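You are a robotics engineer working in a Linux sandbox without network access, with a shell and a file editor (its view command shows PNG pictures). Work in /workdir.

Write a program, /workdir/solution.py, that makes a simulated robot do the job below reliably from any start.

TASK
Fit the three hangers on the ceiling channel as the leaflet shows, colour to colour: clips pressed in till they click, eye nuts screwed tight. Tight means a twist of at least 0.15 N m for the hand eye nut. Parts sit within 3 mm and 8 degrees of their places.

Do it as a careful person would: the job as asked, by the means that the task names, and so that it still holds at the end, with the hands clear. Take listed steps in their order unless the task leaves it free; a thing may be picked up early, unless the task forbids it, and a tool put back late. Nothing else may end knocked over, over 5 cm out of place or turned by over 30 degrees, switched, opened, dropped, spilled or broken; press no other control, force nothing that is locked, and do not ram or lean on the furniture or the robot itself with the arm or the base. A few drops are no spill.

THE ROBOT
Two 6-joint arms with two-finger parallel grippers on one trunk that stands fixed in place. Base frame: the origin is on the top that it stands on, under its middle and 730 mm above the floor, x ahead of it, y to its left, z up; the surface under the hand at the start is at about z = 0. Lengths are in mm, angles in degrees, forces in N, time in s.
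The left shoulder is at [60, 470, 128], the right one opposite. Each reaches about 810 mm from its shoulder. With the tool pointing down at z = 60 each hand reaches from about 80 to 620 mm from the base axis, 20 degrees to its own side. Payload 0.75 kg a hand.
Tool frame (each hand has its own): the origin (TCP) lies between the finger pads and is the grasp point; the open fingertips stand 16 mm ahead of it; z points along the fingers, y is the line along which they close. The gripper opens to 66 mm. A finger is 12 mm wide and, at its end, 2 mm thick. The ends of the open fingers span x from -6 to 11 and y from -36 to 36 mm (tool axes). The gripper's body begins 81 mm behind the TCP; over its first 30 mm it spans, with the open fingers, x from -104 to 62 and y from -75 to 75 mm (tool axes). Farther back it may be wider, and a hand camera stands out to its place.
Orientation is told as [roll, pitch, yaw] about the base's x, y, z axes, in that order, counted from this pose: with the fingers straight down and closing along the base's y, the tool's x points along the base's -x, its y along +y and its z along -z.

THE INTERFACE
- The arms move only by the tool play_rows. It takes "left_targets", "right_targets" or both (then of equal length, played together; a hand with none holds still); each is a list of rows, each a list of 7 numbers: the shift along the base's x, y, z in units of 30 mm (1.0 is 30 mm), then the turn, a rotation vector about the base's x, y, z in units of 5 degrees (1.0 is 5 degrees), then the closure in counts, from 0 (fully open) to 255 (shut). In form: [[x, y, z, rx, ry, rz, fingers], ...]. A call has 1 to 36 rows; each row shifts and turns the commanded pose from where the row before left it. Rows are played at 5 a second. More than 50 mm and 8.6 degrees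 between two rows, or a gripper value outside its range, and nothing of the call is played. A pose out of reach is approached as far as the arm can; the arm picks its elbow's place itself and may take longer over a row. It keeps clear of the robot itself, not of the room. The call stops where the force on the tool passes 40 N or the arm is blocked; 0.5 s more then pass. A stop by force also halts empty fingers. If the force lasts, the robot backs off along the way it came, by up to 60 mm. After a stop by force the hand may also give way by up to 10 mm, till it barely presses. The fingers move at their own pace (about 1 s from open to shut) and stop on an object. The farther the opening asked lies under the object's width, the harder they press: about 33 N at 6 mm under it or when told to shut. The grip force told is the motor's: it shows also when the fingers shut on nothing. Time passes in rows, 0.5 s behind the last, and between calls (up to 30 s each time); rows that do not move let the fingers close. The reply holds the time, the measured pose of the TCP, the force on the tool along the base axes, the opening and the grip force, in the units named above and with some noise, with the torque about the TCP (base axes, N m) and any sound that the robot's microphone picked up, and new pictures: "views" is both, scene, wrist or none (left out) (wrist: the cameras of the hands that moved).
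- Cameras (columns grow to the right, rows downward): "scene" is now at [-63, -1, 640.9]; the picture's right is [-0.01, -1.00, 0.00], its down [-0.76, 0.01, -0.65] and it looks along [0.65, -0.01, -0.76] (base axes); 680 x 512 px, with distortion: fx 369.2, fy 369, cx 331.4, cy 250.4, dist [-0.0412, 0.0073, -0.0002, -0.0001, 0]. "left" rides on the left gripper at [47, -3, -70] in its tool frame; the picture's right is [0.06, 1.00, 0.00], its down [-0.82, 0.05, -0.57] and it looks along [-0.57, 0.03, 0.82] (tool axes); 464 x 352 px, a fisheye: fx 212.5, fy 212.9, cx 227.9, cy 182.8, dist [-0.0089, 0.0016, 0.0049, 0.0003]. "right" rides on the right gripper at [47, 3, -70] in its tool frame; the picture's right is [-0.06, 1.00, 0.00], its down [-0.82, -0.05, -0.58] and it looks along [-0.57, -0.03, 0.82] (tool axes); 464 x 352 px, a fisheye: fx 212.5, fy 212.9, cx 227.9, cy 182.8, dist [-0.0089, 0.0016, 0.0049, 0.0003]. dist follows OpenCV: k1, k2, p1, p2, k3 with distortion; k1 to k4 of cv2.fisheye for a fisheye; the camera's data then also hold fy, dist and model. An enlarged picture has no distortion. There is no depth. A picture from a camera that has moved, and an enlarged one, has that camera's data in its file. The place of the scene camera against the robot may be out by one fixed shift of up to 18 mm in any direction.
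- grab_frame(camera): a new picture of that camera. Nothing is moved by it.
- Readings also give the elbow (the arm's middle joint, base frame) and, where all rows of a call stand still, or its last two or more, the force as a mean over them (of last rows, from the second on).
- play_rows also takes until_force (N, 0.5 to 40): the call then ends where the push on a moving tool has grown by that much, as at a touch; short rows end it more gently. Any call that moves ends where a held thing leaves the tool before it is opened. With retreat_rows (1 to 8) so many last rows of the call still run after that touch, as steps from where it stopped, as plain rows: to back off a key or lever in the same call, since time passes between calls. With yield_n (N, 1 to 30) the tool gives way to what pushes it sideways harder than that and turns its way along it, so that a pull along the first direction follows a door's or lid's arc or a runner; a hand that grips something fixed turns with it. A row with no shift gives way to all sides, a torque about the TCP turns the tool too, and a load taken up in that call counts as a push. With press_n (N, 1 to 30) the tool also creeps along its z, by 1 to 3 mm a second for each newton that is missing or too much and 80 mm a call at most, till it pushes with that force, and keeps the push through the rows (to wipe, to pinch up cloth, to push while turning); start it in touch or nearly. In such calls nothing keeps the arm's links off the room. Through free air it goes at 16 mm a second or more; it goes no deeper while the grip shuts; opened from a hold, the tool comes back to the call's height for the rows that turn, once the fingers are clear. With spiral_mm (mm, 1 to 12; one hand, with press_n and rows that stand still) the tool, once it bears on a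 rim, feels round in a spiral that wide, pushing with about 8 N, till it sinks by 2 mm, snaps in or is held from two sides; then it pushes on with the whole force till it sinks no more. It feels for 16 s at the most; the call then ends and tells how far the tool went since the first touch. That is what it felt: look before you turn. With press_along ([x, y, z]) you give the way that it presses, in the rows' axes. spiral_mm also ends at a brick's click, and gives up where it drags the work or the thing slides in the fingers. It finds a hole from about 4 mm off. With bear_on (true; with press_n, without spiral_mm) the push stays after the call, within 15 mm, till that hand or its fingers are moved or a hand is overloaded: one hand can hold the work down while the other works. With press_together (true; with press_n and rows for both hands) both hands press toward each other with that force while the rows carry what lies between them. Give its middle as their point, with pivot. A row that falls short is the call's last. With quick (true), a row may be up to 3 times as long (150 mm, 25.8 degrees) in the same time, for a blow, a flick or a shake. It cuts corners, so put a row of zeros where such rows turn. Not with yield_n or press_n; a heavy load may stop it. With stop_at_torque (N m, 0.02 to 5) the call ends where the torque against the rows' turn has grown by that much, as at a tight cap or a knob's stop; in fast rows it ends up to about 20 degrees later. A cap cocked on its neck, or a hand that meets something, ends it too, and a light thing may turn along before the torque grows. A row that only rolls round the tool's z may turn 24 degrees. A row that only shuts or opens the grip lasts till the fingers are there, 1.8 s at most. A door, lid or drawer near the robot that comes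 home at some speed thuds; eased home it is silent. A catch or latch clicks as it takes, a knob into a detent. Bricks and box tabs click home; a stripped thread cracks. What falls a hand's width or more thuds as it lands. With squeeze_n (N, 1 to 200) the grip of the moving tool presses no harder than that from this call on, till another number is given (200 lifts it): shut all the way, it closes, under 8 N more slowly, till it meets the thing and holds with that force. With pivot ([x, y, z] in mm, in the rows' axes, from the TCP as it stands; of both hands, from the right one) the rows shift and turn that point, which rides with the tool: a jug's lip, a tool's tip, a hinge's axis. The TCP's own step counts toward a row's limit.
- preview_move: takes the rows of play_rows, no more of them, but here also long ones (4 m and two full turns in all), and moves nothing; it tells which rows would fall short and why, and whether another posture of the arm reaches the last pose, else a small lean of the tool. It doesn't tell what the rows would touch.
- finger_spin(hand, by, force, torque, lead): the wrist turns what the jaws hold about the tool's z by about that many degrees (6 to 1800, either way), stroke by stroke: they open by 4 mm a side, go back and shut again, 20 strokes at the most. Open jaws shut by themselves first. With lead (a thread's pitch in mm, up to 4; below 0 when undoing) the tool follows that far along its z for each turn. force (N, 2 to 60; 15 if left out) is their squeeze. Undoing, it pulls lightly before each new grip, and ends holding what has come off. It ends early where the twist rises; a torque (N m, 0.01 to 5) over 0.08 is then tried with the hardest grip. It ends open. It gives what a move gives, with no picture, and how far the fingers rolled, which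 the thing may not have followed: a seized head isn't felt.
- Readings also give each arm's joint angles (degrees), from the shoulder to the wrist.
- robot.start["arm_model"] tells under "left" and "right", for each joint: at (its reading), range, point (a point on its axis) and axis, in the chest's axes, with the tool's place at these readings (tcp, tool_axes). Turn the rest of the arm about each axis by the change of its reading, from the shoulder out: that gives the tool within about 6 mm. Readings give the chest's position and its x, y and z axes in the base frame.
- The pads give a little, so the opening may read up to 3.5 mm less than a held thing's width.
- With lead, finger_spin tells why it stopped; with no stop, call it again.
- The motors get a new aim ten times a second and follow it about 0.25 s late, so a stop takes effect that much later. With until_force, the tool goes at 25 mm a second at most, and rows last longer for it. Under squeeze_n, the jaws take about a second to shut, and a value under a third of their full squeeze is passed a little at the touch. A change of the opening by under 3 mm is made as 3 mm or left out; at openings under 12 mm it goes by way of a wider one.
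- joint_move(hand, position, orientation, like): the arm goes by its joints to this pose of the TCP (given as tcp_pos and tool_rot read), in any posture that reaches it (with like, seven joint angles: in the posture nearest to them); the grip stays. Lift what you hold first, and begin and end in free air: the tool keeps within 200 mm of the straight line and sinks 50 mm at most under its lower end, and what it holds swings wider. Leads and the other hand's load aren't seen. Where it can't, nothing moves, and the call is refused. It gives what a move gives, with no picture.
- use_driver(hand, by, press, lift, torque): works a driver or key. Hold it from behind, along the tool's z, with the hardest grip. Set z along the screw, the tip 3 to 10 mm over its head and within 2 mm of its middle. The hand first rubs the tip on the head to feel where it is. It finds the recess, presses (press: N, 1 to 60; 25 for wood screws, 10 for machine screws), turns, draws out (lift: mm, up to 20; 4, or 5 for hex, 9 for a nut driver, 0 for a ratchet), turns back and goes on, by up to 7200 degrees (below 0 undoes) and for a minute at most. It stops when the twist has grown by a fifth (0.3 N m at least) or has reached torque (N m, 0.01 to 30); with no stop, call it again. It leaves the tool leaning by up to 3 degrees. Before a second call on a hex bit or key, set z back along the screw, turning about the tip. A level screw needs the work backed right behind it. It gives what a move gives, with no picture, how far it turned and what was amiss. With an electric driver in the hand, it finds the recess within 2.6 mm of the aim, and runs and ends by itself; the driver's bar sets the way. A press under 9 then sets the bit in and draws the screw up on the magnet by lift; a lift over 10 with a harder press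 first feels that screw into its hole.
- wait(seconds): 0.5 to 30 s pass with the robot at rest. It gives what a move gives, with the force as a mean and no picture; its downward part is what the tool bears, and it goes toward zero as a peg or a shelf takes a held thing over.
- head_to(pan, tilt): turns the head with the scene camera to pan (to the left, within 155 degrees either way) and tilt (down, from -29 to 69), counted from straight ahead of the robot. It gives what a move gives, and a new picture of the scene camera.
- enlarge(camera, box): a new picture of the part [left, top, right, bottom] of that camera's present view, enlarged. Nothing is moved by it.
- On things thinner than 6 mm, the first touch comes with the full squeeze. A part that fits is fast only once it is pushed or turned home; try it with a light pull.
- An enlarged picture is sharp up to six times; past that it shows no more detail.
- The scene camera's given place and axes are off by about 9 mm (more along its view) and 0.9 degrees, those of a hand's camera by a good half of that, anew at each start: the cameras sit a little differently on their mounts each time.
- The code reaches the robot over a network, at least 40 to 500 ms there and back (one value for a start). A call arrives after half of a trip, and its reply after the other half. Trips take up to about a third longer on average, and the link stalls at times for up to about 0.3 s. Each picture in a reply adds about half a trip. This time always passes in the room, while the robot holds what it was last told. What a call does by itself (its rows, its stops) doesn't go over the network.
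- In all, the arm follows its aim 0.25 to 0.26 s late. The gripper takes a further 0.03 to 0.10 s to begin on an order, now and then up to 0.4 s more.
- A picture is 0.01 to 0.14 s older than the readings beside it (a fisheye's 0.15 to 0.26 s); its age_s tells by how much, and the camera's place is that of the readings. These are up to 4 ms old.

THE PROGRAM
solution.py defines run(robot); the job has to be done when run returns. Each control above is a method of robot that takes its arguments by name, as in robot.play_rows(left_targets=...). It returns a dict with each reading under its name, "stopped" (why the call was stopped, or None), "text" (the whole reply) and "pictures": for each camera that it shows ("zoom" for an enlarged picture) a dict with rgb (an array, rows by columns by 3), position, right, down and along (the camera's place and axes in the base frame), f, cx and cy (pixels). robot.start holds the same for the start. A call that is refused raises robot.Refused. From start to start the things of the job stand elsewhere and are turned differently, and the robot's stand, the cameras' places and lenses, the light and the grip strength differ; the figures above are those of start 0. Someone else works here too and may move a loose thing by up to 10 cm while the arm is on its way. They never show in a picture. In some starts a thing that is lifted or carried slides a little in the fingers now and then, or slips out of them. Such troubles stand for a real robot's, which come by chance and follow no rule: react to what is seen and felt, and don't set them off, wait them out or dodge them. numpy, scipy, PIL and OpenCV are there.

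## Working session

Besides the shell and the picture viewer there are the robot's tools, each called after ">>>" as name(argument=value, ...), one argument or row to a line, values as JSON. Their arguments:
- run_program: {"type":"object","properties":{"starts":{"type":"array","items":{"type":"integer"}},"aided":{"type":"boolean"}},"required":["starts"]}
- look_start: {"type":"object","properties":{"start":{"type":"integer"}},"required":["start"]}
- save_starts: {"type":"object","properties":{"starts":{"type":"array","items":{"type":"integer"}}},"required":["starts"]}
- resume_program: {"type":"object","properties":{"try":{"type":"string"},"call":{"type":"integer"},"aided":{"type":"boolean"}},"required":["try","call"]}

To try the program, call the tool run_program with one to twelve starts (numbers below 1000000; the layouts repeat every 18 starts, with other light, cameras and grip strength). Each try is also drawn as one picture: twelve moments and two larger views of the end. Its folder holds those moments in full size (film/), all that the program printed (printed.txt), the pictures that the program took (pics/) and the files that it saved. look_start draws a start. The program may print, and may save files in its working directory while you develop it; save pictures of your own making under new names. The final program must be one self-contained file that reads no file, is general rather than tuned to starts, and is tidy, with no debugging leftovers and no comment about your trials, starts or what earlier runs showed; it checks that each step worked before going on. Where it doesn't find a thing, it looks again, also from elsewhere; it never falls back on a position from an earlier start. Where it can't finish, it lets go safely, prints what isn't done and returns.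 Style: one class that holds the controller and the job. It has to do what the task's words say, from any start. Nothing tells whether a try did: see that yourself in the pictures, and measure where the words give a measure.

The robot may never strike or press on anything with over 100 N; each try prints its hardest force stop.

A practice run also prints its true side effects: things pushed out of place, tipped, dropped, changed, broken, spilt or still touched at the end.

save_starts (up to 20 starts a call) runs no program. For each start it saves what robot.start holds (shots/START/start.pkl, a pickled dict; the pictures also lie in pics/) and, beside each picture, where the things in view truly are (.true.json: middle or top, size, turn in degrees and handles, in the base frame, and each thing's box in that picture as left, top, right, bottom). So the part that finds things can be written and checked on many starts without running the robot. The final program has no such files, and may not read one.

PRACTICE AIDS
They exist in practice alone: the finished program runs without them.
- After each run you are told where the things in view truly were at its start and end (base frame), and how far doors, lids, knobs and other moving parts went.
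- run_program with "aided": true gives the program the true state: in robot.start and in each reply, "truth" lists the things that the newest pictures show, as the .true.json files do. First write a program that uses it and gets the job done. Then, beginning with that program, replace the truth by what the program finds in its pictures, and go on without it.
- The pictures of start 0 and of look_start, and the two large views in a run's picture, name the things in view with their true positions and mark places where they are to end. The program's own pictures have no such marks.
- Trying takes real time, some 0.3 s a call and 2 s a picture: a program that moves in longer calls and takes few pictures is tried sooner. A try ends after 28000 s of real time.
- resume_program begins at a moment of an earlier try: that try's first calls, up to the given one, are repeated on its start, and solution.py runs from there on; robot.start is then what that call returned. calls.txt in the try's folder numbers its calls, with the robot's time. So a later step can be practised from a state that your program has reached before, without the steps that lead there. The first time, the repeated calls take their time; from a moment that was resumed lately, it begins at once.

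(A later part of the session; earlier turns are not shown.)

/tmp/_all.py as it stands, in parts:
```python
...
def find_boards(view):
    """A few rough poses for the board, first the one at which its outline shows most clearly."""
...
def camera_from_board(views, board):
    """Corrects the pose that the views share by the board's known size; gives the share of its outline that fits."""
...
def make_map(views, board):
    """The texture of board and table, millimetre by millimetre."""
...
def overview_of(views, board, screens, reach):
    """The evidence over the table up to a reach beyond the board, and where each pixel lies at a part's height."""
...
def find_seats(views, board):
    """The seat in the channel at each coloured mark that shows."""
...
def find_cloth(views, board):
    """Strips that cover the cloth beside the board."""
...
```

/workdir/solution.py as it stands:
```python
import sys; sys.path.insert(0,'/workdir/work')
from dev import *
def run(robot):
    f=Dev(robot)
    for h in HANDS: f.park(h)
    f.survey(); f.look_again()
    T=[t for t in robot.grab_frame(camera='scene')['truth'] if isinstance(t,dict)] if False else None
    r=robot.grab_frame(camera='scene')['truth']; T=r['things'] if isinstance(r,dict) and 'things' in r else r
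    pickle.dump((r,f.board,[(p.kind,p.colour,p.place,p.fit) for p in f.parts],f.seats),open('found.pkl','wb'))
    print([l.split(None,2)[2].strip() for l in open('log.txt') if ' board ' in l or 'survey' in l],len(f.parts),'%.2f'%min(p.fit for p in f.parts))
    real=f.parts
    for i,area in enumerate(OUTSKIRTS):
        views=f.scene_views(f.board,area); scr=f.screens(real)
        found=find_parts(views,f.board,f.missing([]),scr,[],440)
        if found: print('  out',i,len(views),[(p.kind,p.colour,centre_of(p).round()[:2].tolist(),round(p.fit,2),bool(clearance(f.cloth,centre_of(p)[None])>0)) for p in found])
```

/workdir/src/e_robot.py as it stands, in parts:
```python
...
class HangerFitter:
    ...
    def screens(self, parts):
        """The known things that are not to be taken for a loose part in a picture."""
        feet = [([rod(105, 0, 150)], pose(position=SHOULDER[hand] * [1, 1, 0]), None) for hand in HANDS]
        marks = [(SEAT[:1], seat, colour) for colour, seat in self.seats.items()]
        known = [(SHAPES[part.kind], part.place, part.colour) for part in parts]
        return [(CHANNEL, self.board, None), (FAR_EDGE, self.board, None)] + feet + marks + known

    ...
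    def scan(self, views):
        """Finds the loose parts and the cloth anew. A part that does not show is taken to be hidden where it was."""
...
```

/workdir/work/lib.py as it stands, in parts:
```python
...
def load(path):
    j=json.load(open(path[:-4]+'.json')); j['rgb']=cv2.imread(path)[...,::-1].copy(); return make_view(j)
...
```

>>> run_program(
  starts=[43,1001,1002,1003,1004,1005,1006,1007,1008,1009,1010,1011],
  aided=true,
)

```text
start 43: the simulator could not run this start; take another

start 1001: the simulator could not run this start; take another

start 1002: the simulator could not run this start; take another

start 1003: the simulator could not run this start; take another

start 1004: the simulator could not run this start; take another

start 1005: the simulator could not run this start; take another

start 1006: the program did not end by itself; ended at 15 s after 17 calls; force stops 0; side effects: none; picture: runs/052_start1006/film.png
truly, at the start (base frame, mm): rubber damper middle [398.0, 51.0, 28.0], turned -163.0 degrees; rubber damper middle [348.0, -106.0, 28.0], turned -30.0 degrees; rubber damper middle [424.0, -115.0, 28.0], turned -178.0 degrees; hanger clip middle [204.0, 74.0, 36.0], turned 159.0 degrees; hand eye nut middle [175.0, -153.0, 17.0], turned 129.0 degrees; hanger clip middle [379.0, 338.0, 33.0], turned 161.0 degrees; hand eye nut middle [313.0, -372.0, 22.0], turned 126.0 degrees; hanger clip middle [477.0, 149.0, 36.0], turned 146.0 degrees; hand eye nut middle [335.0, -472.0, 22.0], turned 146.0 degrees; orange work t-shirt middle [542.0, 449.0, 44.0], its own corners (two of the hem, then the upper outer ends) [[550.0, 355.0, 4.0], [523.0, 459.0, 2.0], [671.0, 368.0, 12.0], [483.0, 380.0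, 1.0]], the middle of its top edge [574.0, 559.0, 4.0], 12% lying open
truly, at the end (base frame, mm): rubber damper middle [398.0, 51.0, 28.0], turned -163.0 degrees; rubber damper middle [348.0, -106.0, 28.0], turned -30.0 degrees; rubber damper middle [424.0, -115.0, 28.0], turned -178.0 degrees; hanger clip middle [204.0, 74.0, 36.0], turned 159.0 degrees; hand eye nut middle [175.0, -153.0, 17.0], turned 129.0 degrees; hanger clip middle [379.0, 338.0, 33.0], turned 161.0 degrees; hand eye nut middle [313.0, -372.0, 22.0], turned 126.0 degrees; hanger clip middle [477.0, 149.0, 36.0], turned 146.0 degrees; hand eye nut middle [335.0, -472.0, 22.0], turned 146.0 degrees; orange work t-shirt middle [542.0, 449.0, 44.0], its own corners (two of the hem, then the upper outer ends) [[550.0, 355.0, 4.0], [523.0, 459.0, 2.0], [671.0, 368.0, 12.0], [483.0, 380.0, 1.0]], the middle of its top edge [574.0, 559.0, 4.0], 12% lying open

start 1007: the simulator could not run this start; take another

start 1008: the program ran to its end; ended at 76 s after 25 calls; force stops 0; side effects: none; picture: runs/052_start1008/film.png
truly, at the start (base frame, mm): rubber damper middle [464.0, -3.0, 28.0], turned -147.0 degrees; rubber damper middle [481.0, -89.0, 28.0], turned 97.0 degrees; rubber damper middle [469.0, -243.0, 28.0], turned 107.0 degrees; hanger clip middle [192.0, 176.0, 36.0], turned 179.0 degrees; hand eye nut middle [226.0, -336.0, 22.0], turned -23.0 degrees; hanger clip middle [402.0, 357.0, 29.0], turned -5.0 degrees; hand eye nut middle [376.0, -440.0, 22.0], turned -175.0 degrees; hanger clip middle [431.0, 144.0, 36.0], turned 39.0 degrees; hand eye nut middle [343.0, -349.0, 22.0], turned -113.0 degrees; ceiling channel middle [278.0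, -93.0, 24.0], turned -90.0 degrees; hanger kit board middle [348.0, -93.0, 14.0], turned -90.0 degrees; hanger leaflet middle [620.0, -93.0, 133.0], turned -90.0 degrees
truly, at the end (base frame, mm): rubber damper middle [464.0, -3.0, 28.0], turned -147.0 degrees; rubber damper middle [481.0, -89.0, 28.0], turned 97.0 degrees; rubber damper middle [469.0, -243.0, 28.0], turned 107.0 degrees; hanger clip middle [192.0, 176.0, 36.0], turned 179.0 degrees; hand eye nut middle [226.0, -336.0, 22.0], turned -23.0 degrees; hanger clip middle [402.0, 357.0, 29.0], turned -5.0 degrees; hand eye nut middle [376.0, -440.0, 22.0], turned -175.0 degrees; hanger clip middle [431.0, 144.0, 36.0], turned 39.0 degrees; hand eye nut middle [343.0, -349.0, 22.0], turned -113.0 degrees; orange work t-shirt middle [542.0, 449.0, 44.0], its own corners (two of the hem, then the upper outer ends) [[550.0, 355.0, 4.0], [523.0, 459.0, 2.0], [671.0, 368.0, 12.0], [483.0, 380.0, 1.0]], the middle of its top edge [574.0, 559.0, 4.0], 12% lying open
['board -8 56 [360. -86.   0.] 0.95', 'survey [(110.0), (0.0), (-111.0)]'] 9 0.49
  out 1 3 [('nut', None, [17.0, -21.0], np.float64(0.37), True), ('nut', None, [-16.0, -20.0], np.float64(0.32), True), ('nut', None, [-0.0, 49.0], np.float64(0.32), True)]

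start 1009: the simulator could not run this start; take another

start 1010: the simulator could not run this start; take another

start 1011: the simulator could not run this start; take another
```

```bash
cd /workdir; df -h /workdir /tmp | cat; free -m; du -sh runs; ls -d runs/052*; ls runs/052_start1006; cat runs/052_start1006/printed.txt; tail -3 runs/052_start1006/calls.txt; cat runs/052_start1006/log.txt | cut -c1-200; ps aux --sort=-rss | head -5 | cut -c1-200
```

```text
Filesystem      Size  Used Avail Use% Mounted on
/dev/vda        252G  9.9G   72G  13% /
/dev/vda        252G  9.9G   72G  13% /
               total        used        free      shared  buff/cache   available
Mem:            3984         331        3683          13         187        3653
Swap:              0           0           0
8.5G	runs
runs/052_start1001
runs/052_start1002
runs/052_start1003
runs/052_start1004
runs/052_start1005
runs/052_start1006
runs/052_start1007
runs/052_start1008
runs/052_start1009
runs/052_start1010
runs/052_start1011
runs/052_start43
calls.txt
film
film.png
log.txt
pics
printed.txt
solution.py
15 13.9 s enlarge
16 14.3 s enlarge
17 14.7 s enlarge
   1    0.9   travel right 1 [0.0] [18 18] [-18.43 -25.15 104.62   0.   100.53 -18.43] False 
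   3    4.5   travel left 1 [0.0] [18 18] [ 18.43 -25.15 104.62   0.   100.53  18.43] False 
  11    8.7 board -8 56 [360. -86.   0.] 0.92 
  11    8.7 survey [(109.0), (-1.0), (-111.0)] 
USER       PID %CPU %MEM    VSZ   RSS TTY      STAT START   TIME COMMAND
root         1  0.3  0.3  67376 14576 ?        S<Ll  2026   6:35 /process_api --firecracker-init --addr 0.0.0.0:2024 --max-ws-buffer-size 32768 --block-local-connections --log-vsock-port 5002 --contro
agent    24073  0.0  0.1   7112  4228 ?        R    02:52   0:00 ps aux --sort=-rss
agent    24059  0.0  0.0   6260  3472 ?        S    02:52   0:00 bash /dev/fd/3
```

```bash
cd /workdir && dmesg 2>/dev/null | tail -5; grep -h WALL runs/03[4-9]*/log.txt | sed 's/{.*//' | tail -4; for d in runs/052_start*; do echo $d $(wc -l < $d/log.txt 2>/dev/null) $(ls $d/pics 2>/dev/null | wc -l); done; cat > work/t_59.py <<'E'
import sys,resource; sys.path.insert(0,'/workdir/work'); from t_55 import *
def rss(n): print(n,resource.getrusage(0).ru_maxrss//1024,'%.1f'%time.process_time())
P=sorted(glob.glob('/workdir/runs/052_start1008/pics/*.png')); rss('import')
sc=[p for p in P if 'scene' in p][1]; Z=[p for p in P if 'zoom' in p]; print(len(Z))
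sc=load(sc); board=find_boards(sc)[0]; rss('boards'); views=[load(p) for p in Z[:6]]
for v in views: v.pose=sc.pose
camera_from_board(views,board); rss('cam'); ch=make_map(views,board); rss('map')
f=HangerFitter(Record(start=pickle.load(open('/workdir/shots/0/start.pkl','rb')))); f.board=board; f.seats=find_seats(views,board)
find_cloth(views,board); rss('cloth'); overview_of(views,board,f.screens([]),220); rss('over')
f.scan(views); rss('scan')
E
python3 work/t_59.py
```

```text
 566 1461.1 WALL 2064 cpu 355 rss 469 
1109 2302.0 WALL 3728 cpu 505 rss 447 
1299 3025.0 WALL 4957 cpu 1162 rss 457 
1616 3363.2 WALL 5357 cpu 852 rss 468 
runs/052_start1001 4 32
runs/052_start1002 4 32
runs/052_start1003 4 32
runs/052_start1004 4 32
runs/052_start1005 4 32
runs/052_start1006 4 32
runs/052_start1007 4 32
runs/052_start1008 5 48
runs/052_start1009 4 32
runs/052_start1010 4 32
runs/052_start1011 4 32
runs/052_start43 4 32
import 90 0.6
19
boards 116 1.3
cam 141 1.4
map 259 2.1
cloth 259 2.2
over 422 3.4
scan 423 26.3
```

```bash
cd /workdir && sed -n 1,76p src/a_geom.py; sed -n 130,208p src/a_geom.py
```

```text
"""Fits three acoustic hangers (clip, rubber damper, eye nut) on a ceiling channel."""
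from functools import lru_cache
from itertools import cycle, islice, product
from types import SimpleNamespace as Record

import cv2
import numpy as np
from scipy.optimize import least_squares
from scipy.spatial.transform import Rotation

# Lengths are in mm and angles in degrees. A pose is a 4 x 4 matrix in the base frame.
EX, EY, EZ = np.eye(3)
DOWN = np.diag([-1.0, 1.0, -1.0])
HANDS = ("right", "left")


# ---------------------------------------------------------------- poses

def turn(axis, angle=1.0):
    return cv2.Rodrigues(np.radians(np.asarray(axis, float) * angle))[0]


def turn_vector(matrix):
    return np.degrees(Rotation.from_matrix(matrix).as_rotvec())


def pose(rotation=np.eye(3), position=(0, 0, 0)):
    result = np.eye(4)
    result[:3, :3], result[:3, 3] = rotation, position
    return result


def inverse(a):
    return pose(a[:3, :3].T, -a[:3, :3].T @ a[:3, 3])


def carry(a, points):
    return np.asarray(points, float) @ a[:3, :3].T + a[:3, 3]


def shifted(a, shift):
    return pose(a[:3, :3], a[:3, 3] + shift)


def nudged(a, step):
    """The pose shifted by step[:3] and turned about its own origin by step[3:]."""
    return pose(turn(step[3:]) @ a[:3, :3], a[:3, 3] + step[:3])


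def gap(a, b):
    """The step that nudges a to b."""
    return np.r_[b[:3, 3] - a[:3, 3], turn_vector(b[:3, :3] @ a[:3, :3].T)]


def norm(v):
    return np.linalg.norm(v, axis=-1)


def unit(v):
    return v / (norm(v)[..., None] + 1e-12)


def angle_between(a, b):
    return np.degrees(np.arccos(np.clip(unit(a) @ unit(b), -1, 1)))


def swing(a, b):
    """The shortest rotation that takes direction a to direction b."""
    return turn(unit(np.cross(a, b)), angle_between(a, b))


def heading(v):
    return np.degrees(np.arctan2(v[1], v[0]))


def pointing_down(position, yaw=0.0):

# ---------------------------------------------------------------- pictures

def make_view(picture):
    u, _, vt = np.linalg.svd(np.array([picture["right"], picture["down"], picture["along"]]).T)
    told = pose(u @ vt, picture["position"])
    rgb = np.ascontiguousarray(picture["rgb"])
    return Record(rgb=rgb, told=told, pose=told, size=np.array(rgb.shape[1::-1]), model=picture.get("model"),
                  focal=np.array([picture["f"], picture.get("fy", picture["f"])]),
                  centre=np.array([picture["cx"], picture["cy"]]), dist=picture.get("dist"),
                  smooth=cv2.GaussianBlur(rgb.astype(np.float32), (0, 0), 0.9), hidden=None)


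def project(view, points):
    local = (np.asarray(points, float) - view.pose[:3, 3]) @ view.pose[:3, :3]
    flat, depth, k = local[..., :2], local[..., 2:], view.dist
    if view.model == "fisheye":
        radius = norm(flat)[..., None] + 1e-9
        angle = np.arctan2(radius, depth)
        flat = flat / radius * angle * np.polyval([k[3], k[2], k[1], k[0], 1], angle ** 2)
    else:
        flat = flat / np.maximum(depth, 1e-3)
        if view.model:
            flat = flat * np.polyval([k[1], k[0], 1], norm(flat)[..., None] ** 2)
    return flat * view.focal + view.centre


def on_plane(view, pixels, height):
    """Where the rays through pixels of an enlarged picture meet a level plane."""
    flat = (np.asarray(pixels, float) - view.centre) / view.focal
    rays = np.concatenate([flat, np.ones_like(flat[..., :1])], -1) @ view.pose[:3, :3].T
    return view.pose[:3, 3] + rays * (height - view.pose[2, 3]) / rays[..., 2:]


def border_distance(view, pixels):
    return np.minimum(pixels, view.size - 1 - pixels).min(-1)


def sample(image, pixels):
    pixels = np.clip(pixels, -1e4, 1e4).astype(np.float32)
    if pixels.ndim == 2:
        return sample(image, pixels[None])[0]
    return cv2.remap(image, pixels[..., 0], pixels[..., 1], cv2.INTER_LINEAR, borderMode=cv2.BORDER_REPLICATE)


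def grid(xs, ys, height):
    x, y = np.meshgrid(xs, ys, indexing="ij")
    return np.stack([x, y, np.full(x.shape, float(height))], -1)


def mosaic(views, points):
    """The colours that the views show at a grid of points, and which of them they show."""
    colours, best = np.zeros(points.shape[:2] + (3,), np.float32), np.zeros(points.shape[:2])
    for view in views:
        pixels = project(view, points)
        inside = border_distance(view, pixels)
        colours[inside > best] = sample(view.smooth, pixels)[inside > best]
        best = np.maximum(best, inside)
    return colours, best > 1


def blur(image, sigma):
    return cv2.GaussianBlur(image.astype(np.float32), (0, 0), sigma)


def grow(mask, radius):
    disc = cv2.getStructuringElement(cv2.MORPH_ELLIPSE, (2 * radius + 1, 2 * radius + 1))
    return cv2.dilate(mask.astype(np.uint8), disc) > 0


def grain(colours, valid, fine, coarse):
    """The surface's texture, free of its lighting."""
    light = np.log(colours.mean(-1) + 6) * valid
    fine, coarse = (blur(light, s) / (blur(valid, s) + 1e-4) for s in (fine, coarse))
    return ((fine - coarse) * valid).astype(np.float32)


def peak_offset(before, at, after):
    return np.clip(0.5 * (before - after) / (before - 2 * at + after - 1e-9), -0.5, 0.5)
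```

```bash
cd /workdir && ls src work | head -120 && wc -l src/*.py && cat work/build.py && cat work/ed.py
```

```text
src:
a_geom.py
b_board.py
c_shapes.py
d_parts.py
d_room.py
e_robot.py

work:
F48.npy
__pycache__
a.png
b.png
before_13_14_15_16.txt
before_4_6_9_12.txt
build.py
built.py
c.png
cal0.py
cand_044.py
clip.png
damper.png
dbg.png
dev.py
devdrop.py
devprobe.py
devres.py
devsol.py
devstall.py
e1.py
e2.py
e3.py
e4.py
e5.py
e6.py
e7.py
ed.py
fitdims.py
good_038.py
good_044.py
kfit.py
kin.py
lg.sh
lib.py
loc0.pkl
loc0.py
loc11.pkl
loc13.pkl
m0.png
m1.png
m2.png
mont.py
nut.png
o0.png
o1.txt
o11.png
o13.png
o2.txt
o52_0.txt
o52_1.txt
o53_0.txt
o53_1.txt
o54_0.txt
o54_1.txt
o58_0.txt
o58_1.txt
ov.py
p1.txt
p2.txt
plot.py
sc0.npy
sc11.npy
sc13.npy
sol_shove.py
src_038
src_044
src_old1
src_old2
src_old3
src_old4
t_15.py
t_31.py
t_39.py
t_40.py
t_41.py
t_42.py
t_43.py
t_44.py
t_47.py
t_48.py
t_49.py
t_50.py
t_51.py
t_52.py
t_53.py
t_54.py
t_55.py
t_56.py
t_57.py
t_58.py
t_59.py
t_b16.py
t_bo.py
t_board.py
t_body.py
t_clip.py
t_col.py
t_cov.py
t_cov2.py
t_dims.py
t_ev.py
t_find.py
t_fing.py
t_fr.py
t_fr2.py
t_fr3.py
t_fr4.py
t_fric.py
t_gn.py
t_gr.py
   208 src/a_geom.py
   188 src/b_board.py
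   160 src/c_shapes.py
   359 src/d_parts.py
   196 src/d_room.py
  1042 src/e_robot.py
  2153 total
import glob,re,subprocess,sys
src=''.join(open(f).read() for f in sorted(glob.glob('/workdir/src/*.py')))
src=src[:src.index('\n    def log(self')]
src=''.join(l for l in src.splitlines(True) if not l.lstrip().startswith('self.log(') and '#DEV' not in l)
src=src.rstrip('\n')+'\n\n\ndef run(robot):\n    HangerFitter(robot).run()\n'
open(sys.argv[1] if len(sys.argv)>1 else '/workdir/solution.py','w').write(src)
compile(src,'solution.py','exec'); print(len(src.splitlines()),'lines; longest',max(map(len,src.splitlines())))
B,P,R,E,S,G='src/b_board.py','src/d_parts.py','src/d_room.py','src/e_robot.py','src/c_shapes.py','src/a_geom.py'
def sub(path,a,b):
    s=open(path).read(); assert s.count(a)==1,(path,a,s.count(a)); open(path,'w').write(s.replace(a,b))
def between(path,a,b,new):
    s=open(path).read(); i=s.index(a); j=s.index(b,i+1); open(path,'w').write(s[:i]+new+s[j:])
```

```bash
cd /workdir && cat src/a_geom.py
```

```text
"""Fits three acoustic hangers (clip, rubber damper, eye nut) on a ceiling channel."""
from functools import lru_cache
from itertools import cycle, islice, product
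from types import SimpleNamespace as Record

import cv2
import numpy as np
from scipy.optimize import least_squares
from scipy.spatial.transform import Rotation

# Lengths are in mm and angles in degrees. A pose is a 4 x 4 matrix in the base frame.
EX, EY, EZ = np.eye(3)
DOWN = np.diag([-1.0, 1.0, -1.0])
HANDS = ("right", "left")


# ---------------------------------------------------------------- poses

def turn(axis, angle=1.0):
    return cv2.Rodrigues(np.radians(np.asarray(axis, float) * angle))[0]


def turn_vector(matrix):
    return np.degrees(Rotation.from_matrix(matrix).as_rotvec())


def pose(rotation=np.eye(3), position=(0, 0, 0)):
    result = np.eye(4)
    result[:3, :3], result[:3, 3] = rotation, position
    return result


def inverse(a):
    return pose(a[:3, :3].T, -a[:3, :3].T @ a[:3, 3])


def carry(a, points):
    return np.asarray(points, float) @ a[:3, :3].T + a[:3, 3]


def shifted(a, shift):
    return pose(a[:3, :3], a[:3, 3] + shift)


def nudged(a, step):
    """The pose shifted by step[:3] and turned about its own origin by step[3:]."""
    return pose(turn(step[3:]) @ a[:3, :3], a[:3, 3] + step[:3])


def gap(a, b):
    """The step that nudges a to b."""
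    return np.r_[b[:3, 3] - a[:3, 3], turn_vector(b[:3, :3] @ a[:3, :3].T)]


def norm(v):
    return np.linalg.norm(v, axis=-1)


def unit(v):
    return v / (norm(v)[..., None] + 1e-12)


def angle_between(a, b):
    return np.degrees(np.arccos(np.clip(unit(a) @ unit(b), -1, 1)))


def swing(a, b):
    """The shortest rotation that takes direction a to direction b."""
    return turn(unit(np.cross(a, b)), angle_between(a, b))


def heading(v):
    return np.degrees(np.arctan2(v[1], v[0]))


def pointing_down(position, yaw=0.0):
    return pose(turn(EZ, yaw) @ DOWN, position)


# ---------------------------------------------------------------- the arms

SHOULDER = {"left": np.array([60.0, 470.0, 128.0]), "right": np.array([60.0, -470.0, 128.0])}
AXES = np.array([EZ, EY, EY, EZ, EY, EZ])
LINKS = np.array([[0, 0, 0], [59.55, 0, 300], [0, 0, 200], [0, 0, 100], [0, 0, 104.7], [0, 0, 95]], float)
JOINT_LOW = np.array([-170, -100, 20, -165, 12, -171])
JOINT_HIGH = np.array([170, 67, 172, 165, 122, 171])
LINK_MASSES = ((1, (0, 0, 200), 0.8), (2, (0, 0, 100), 0.33), (3, (0, 0, 80), 0.41),
               (4, (0, 0, 60), 0.12), (5, (-15, 0, -20), 0.7))


def link_poses(hand, joints):
    """The poses of the six links and of the tool."""
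    rotation, position, poses = np.eye(3), SHOULDER[hand], []
    for axis, link, angle in zip(AXES, LINKS, joints):
        rotation = rotation @ turn(axis, angle)
        poses.append(pose(rotation, position))
        position = position + rotation @ link
    return poses + [pose(rotation, position)]


def forward(hand, joints):
    return link_poses(hand, joints)[-1]


def backward(hand, tool):
    """The joint angles for a tool pose (elbow up, wrist bent forward), or None out of reach."""
    wrist = tool[:3, 3] - (LINKS[4, 2] + LINKS[5, 2]) * tool[:3, 2] - SHOULDER[hand]
    upper, lower = norm(LINKS[1]), LINKS[2, 2] + LINKS[3, 2]
    crook = np.arctan2(LINKS[1, 0], LINKS[1, 2])
    cosine = (wrist @ wrist - upper ** 2 - lower ** 2) / (2 * upper * lower)
    if abs(cosine) > 1:
        return None
    bend = np.arccos(cosine)
    lift = np.arctan2(norm(wrist[:2]), wrist[2]) - np.arctan2(lower * np.sin(bend), upper + lower * cosine)
    arm = np.degrees([np.arctan2(wrist[1], wrist[0]), lift - crook, bend + crook])
    m = (turn(EZ, arm[0]) @ turn(EY, arm[1] + arm[2])).T @ tool[:3, :3]
    return np.r_[arm, np.degrees([np.arctan2(m[1, 2], m[0, 2]), np.arccos(np.clip(m[2, 2], -1, 1)),
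                                  np.arctan2(m[2, 1], -m[2, 0])])]


def gravity_torques(hand, joints):
    links, torques = link_poses(hand, joints), np.zeros(6)
    for link, centre, mass in LINK_MASSES:
        at = carry(links[link], centre)
        for i in range(link + 1):
            arm, axis = at - links[i][:3, 3], links[i][:3, :3] @ AXES[i]
            torques[i] += (axis[1] * arm[0] - axis[0] * arm[1]) * mass * 9.81e-3
    return torques


# ---------------------------------------------------------------- pictures

def make_view(picture):
    u, _, vt = np.linalg.svd(np.array([picture["right"], picture["down"], picture["along"]]).T)
    told = pose(u @ vt, picture["position"])
    rgb = np.ascontiguousarray(picture["rgb"])
    return Record(rgb=rgb, told=told, pose=told, size=np.array(rgb.shape[1::-1]), model=picture.get("model"),
                  focal=np.array([picture["f"], picture.get("fy", picture["f"])]),
                  centre=np.array([picture["cx"], picture["cy"]]), dist=picture.get("dist"),
                  smooth=cv2.GaussianBlur(rgb.astype(np.float32), (0, 0), 0.9), hidden=None)


def project(view, points):
    local = (np.asarray(points, float) - view.pose[:3, 3]) @ view.pose[:3, :3]
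    flat, depth, k = local[..., :2], local[..., 2:], view.dist
    if view.model == "fisheye":
        radius = norm(flat)[..., None] + 1e-9
        angle = np.arctan2(radius, depth)
        flat = flat / radius * angle * np.polyval([k[3], k[2], k[1], k[0], 1], angle ** 2)
    else:
        flat = flat / np.maximum(depth, 1e-3)
        if view.model:
            flat = flat * np.polyval([k[1], k[0], 1], norm(flat)[..., None] ** 2)
    return flat * view.focal + view.centre


def on_plane(view, pixels, height):
    """Where the rays through pixels of an enlarged picture meet a level plane."""
    flat = (np.asarray(pixels, float) - view.centre) / view.focal
    rays = np.concatenate([flat, np.ones_like(flat[..., :1])], -1) @ view.pose[:3, :3].T
    return view.pose[:3, 3] + rays * (height - view.pose[2, 3]) / rays[..., 2:]


def border_distance(view, pixels):
    return np.minimum(pixels, view.size - 1 - pixels).min(-1)


def sample(image, pixels):
    pixels = np.clip(pixels, -1e4, 1e4).astype(np.float32)
    if pixels.ndim == 2:
        return sample(image, pixels[None])[0]
    return cv2.remap(image, pixels[..., 0], pixels[..., 1], cv2.INTER_LINEAR, borderMode=cv2.BORDER_REPLICATE)


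def grid(xs, ys, height):
    x, y = np.meshgrid(xs, ys, indexing="ij")
    return np.stack([x, y, np.full(x.shape, float(height))], -1)


def mosaic(views, points):
    """The colours that the views show at a grid of points, and which of them they show."""
    colours, best = np.zeros(points.shape[:2] + (3,), np.float32), np.zeros(points.shape[:2])
    for view in views:
        pixels = project(view, points)
        inside = border_distance(view, pixels)
        colours[inside > best] = sample(view.smooth, pixels)[inside > best]
        best = np.maximum(best, inside)
    return colours, best > 1


def blur(image, sigma):
    return cv2.GaussianBlur(image.astype(np.float32), (0, 0), sigma)


def grow(mask, radius):
    disc = cv2.getStructuringElement(cv2.MORPH_ELLIPSE, (2 * radius + 1, 2 * radius + 1))
    return cv2.dilate(mask.astype(np.uint8), disc) > 0


def grain(colours, valid, fine, coarse):
    """The surface's texture, free of its lighting."""
    light = np.log(colours.mean(-1) + 6) * valid
    fine, coarse = (blur(light, s) / (blur(valid, s) + 1e-4) for s in (fine, coarse))
    return ((fine - coarse) * valid).astype(np.float32)


def peak_offset(before, at, after):
    return np.clip(0.5 * (before - after) / (before - 2 * at + after - 1e-9), -0.5, 0.5)
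```

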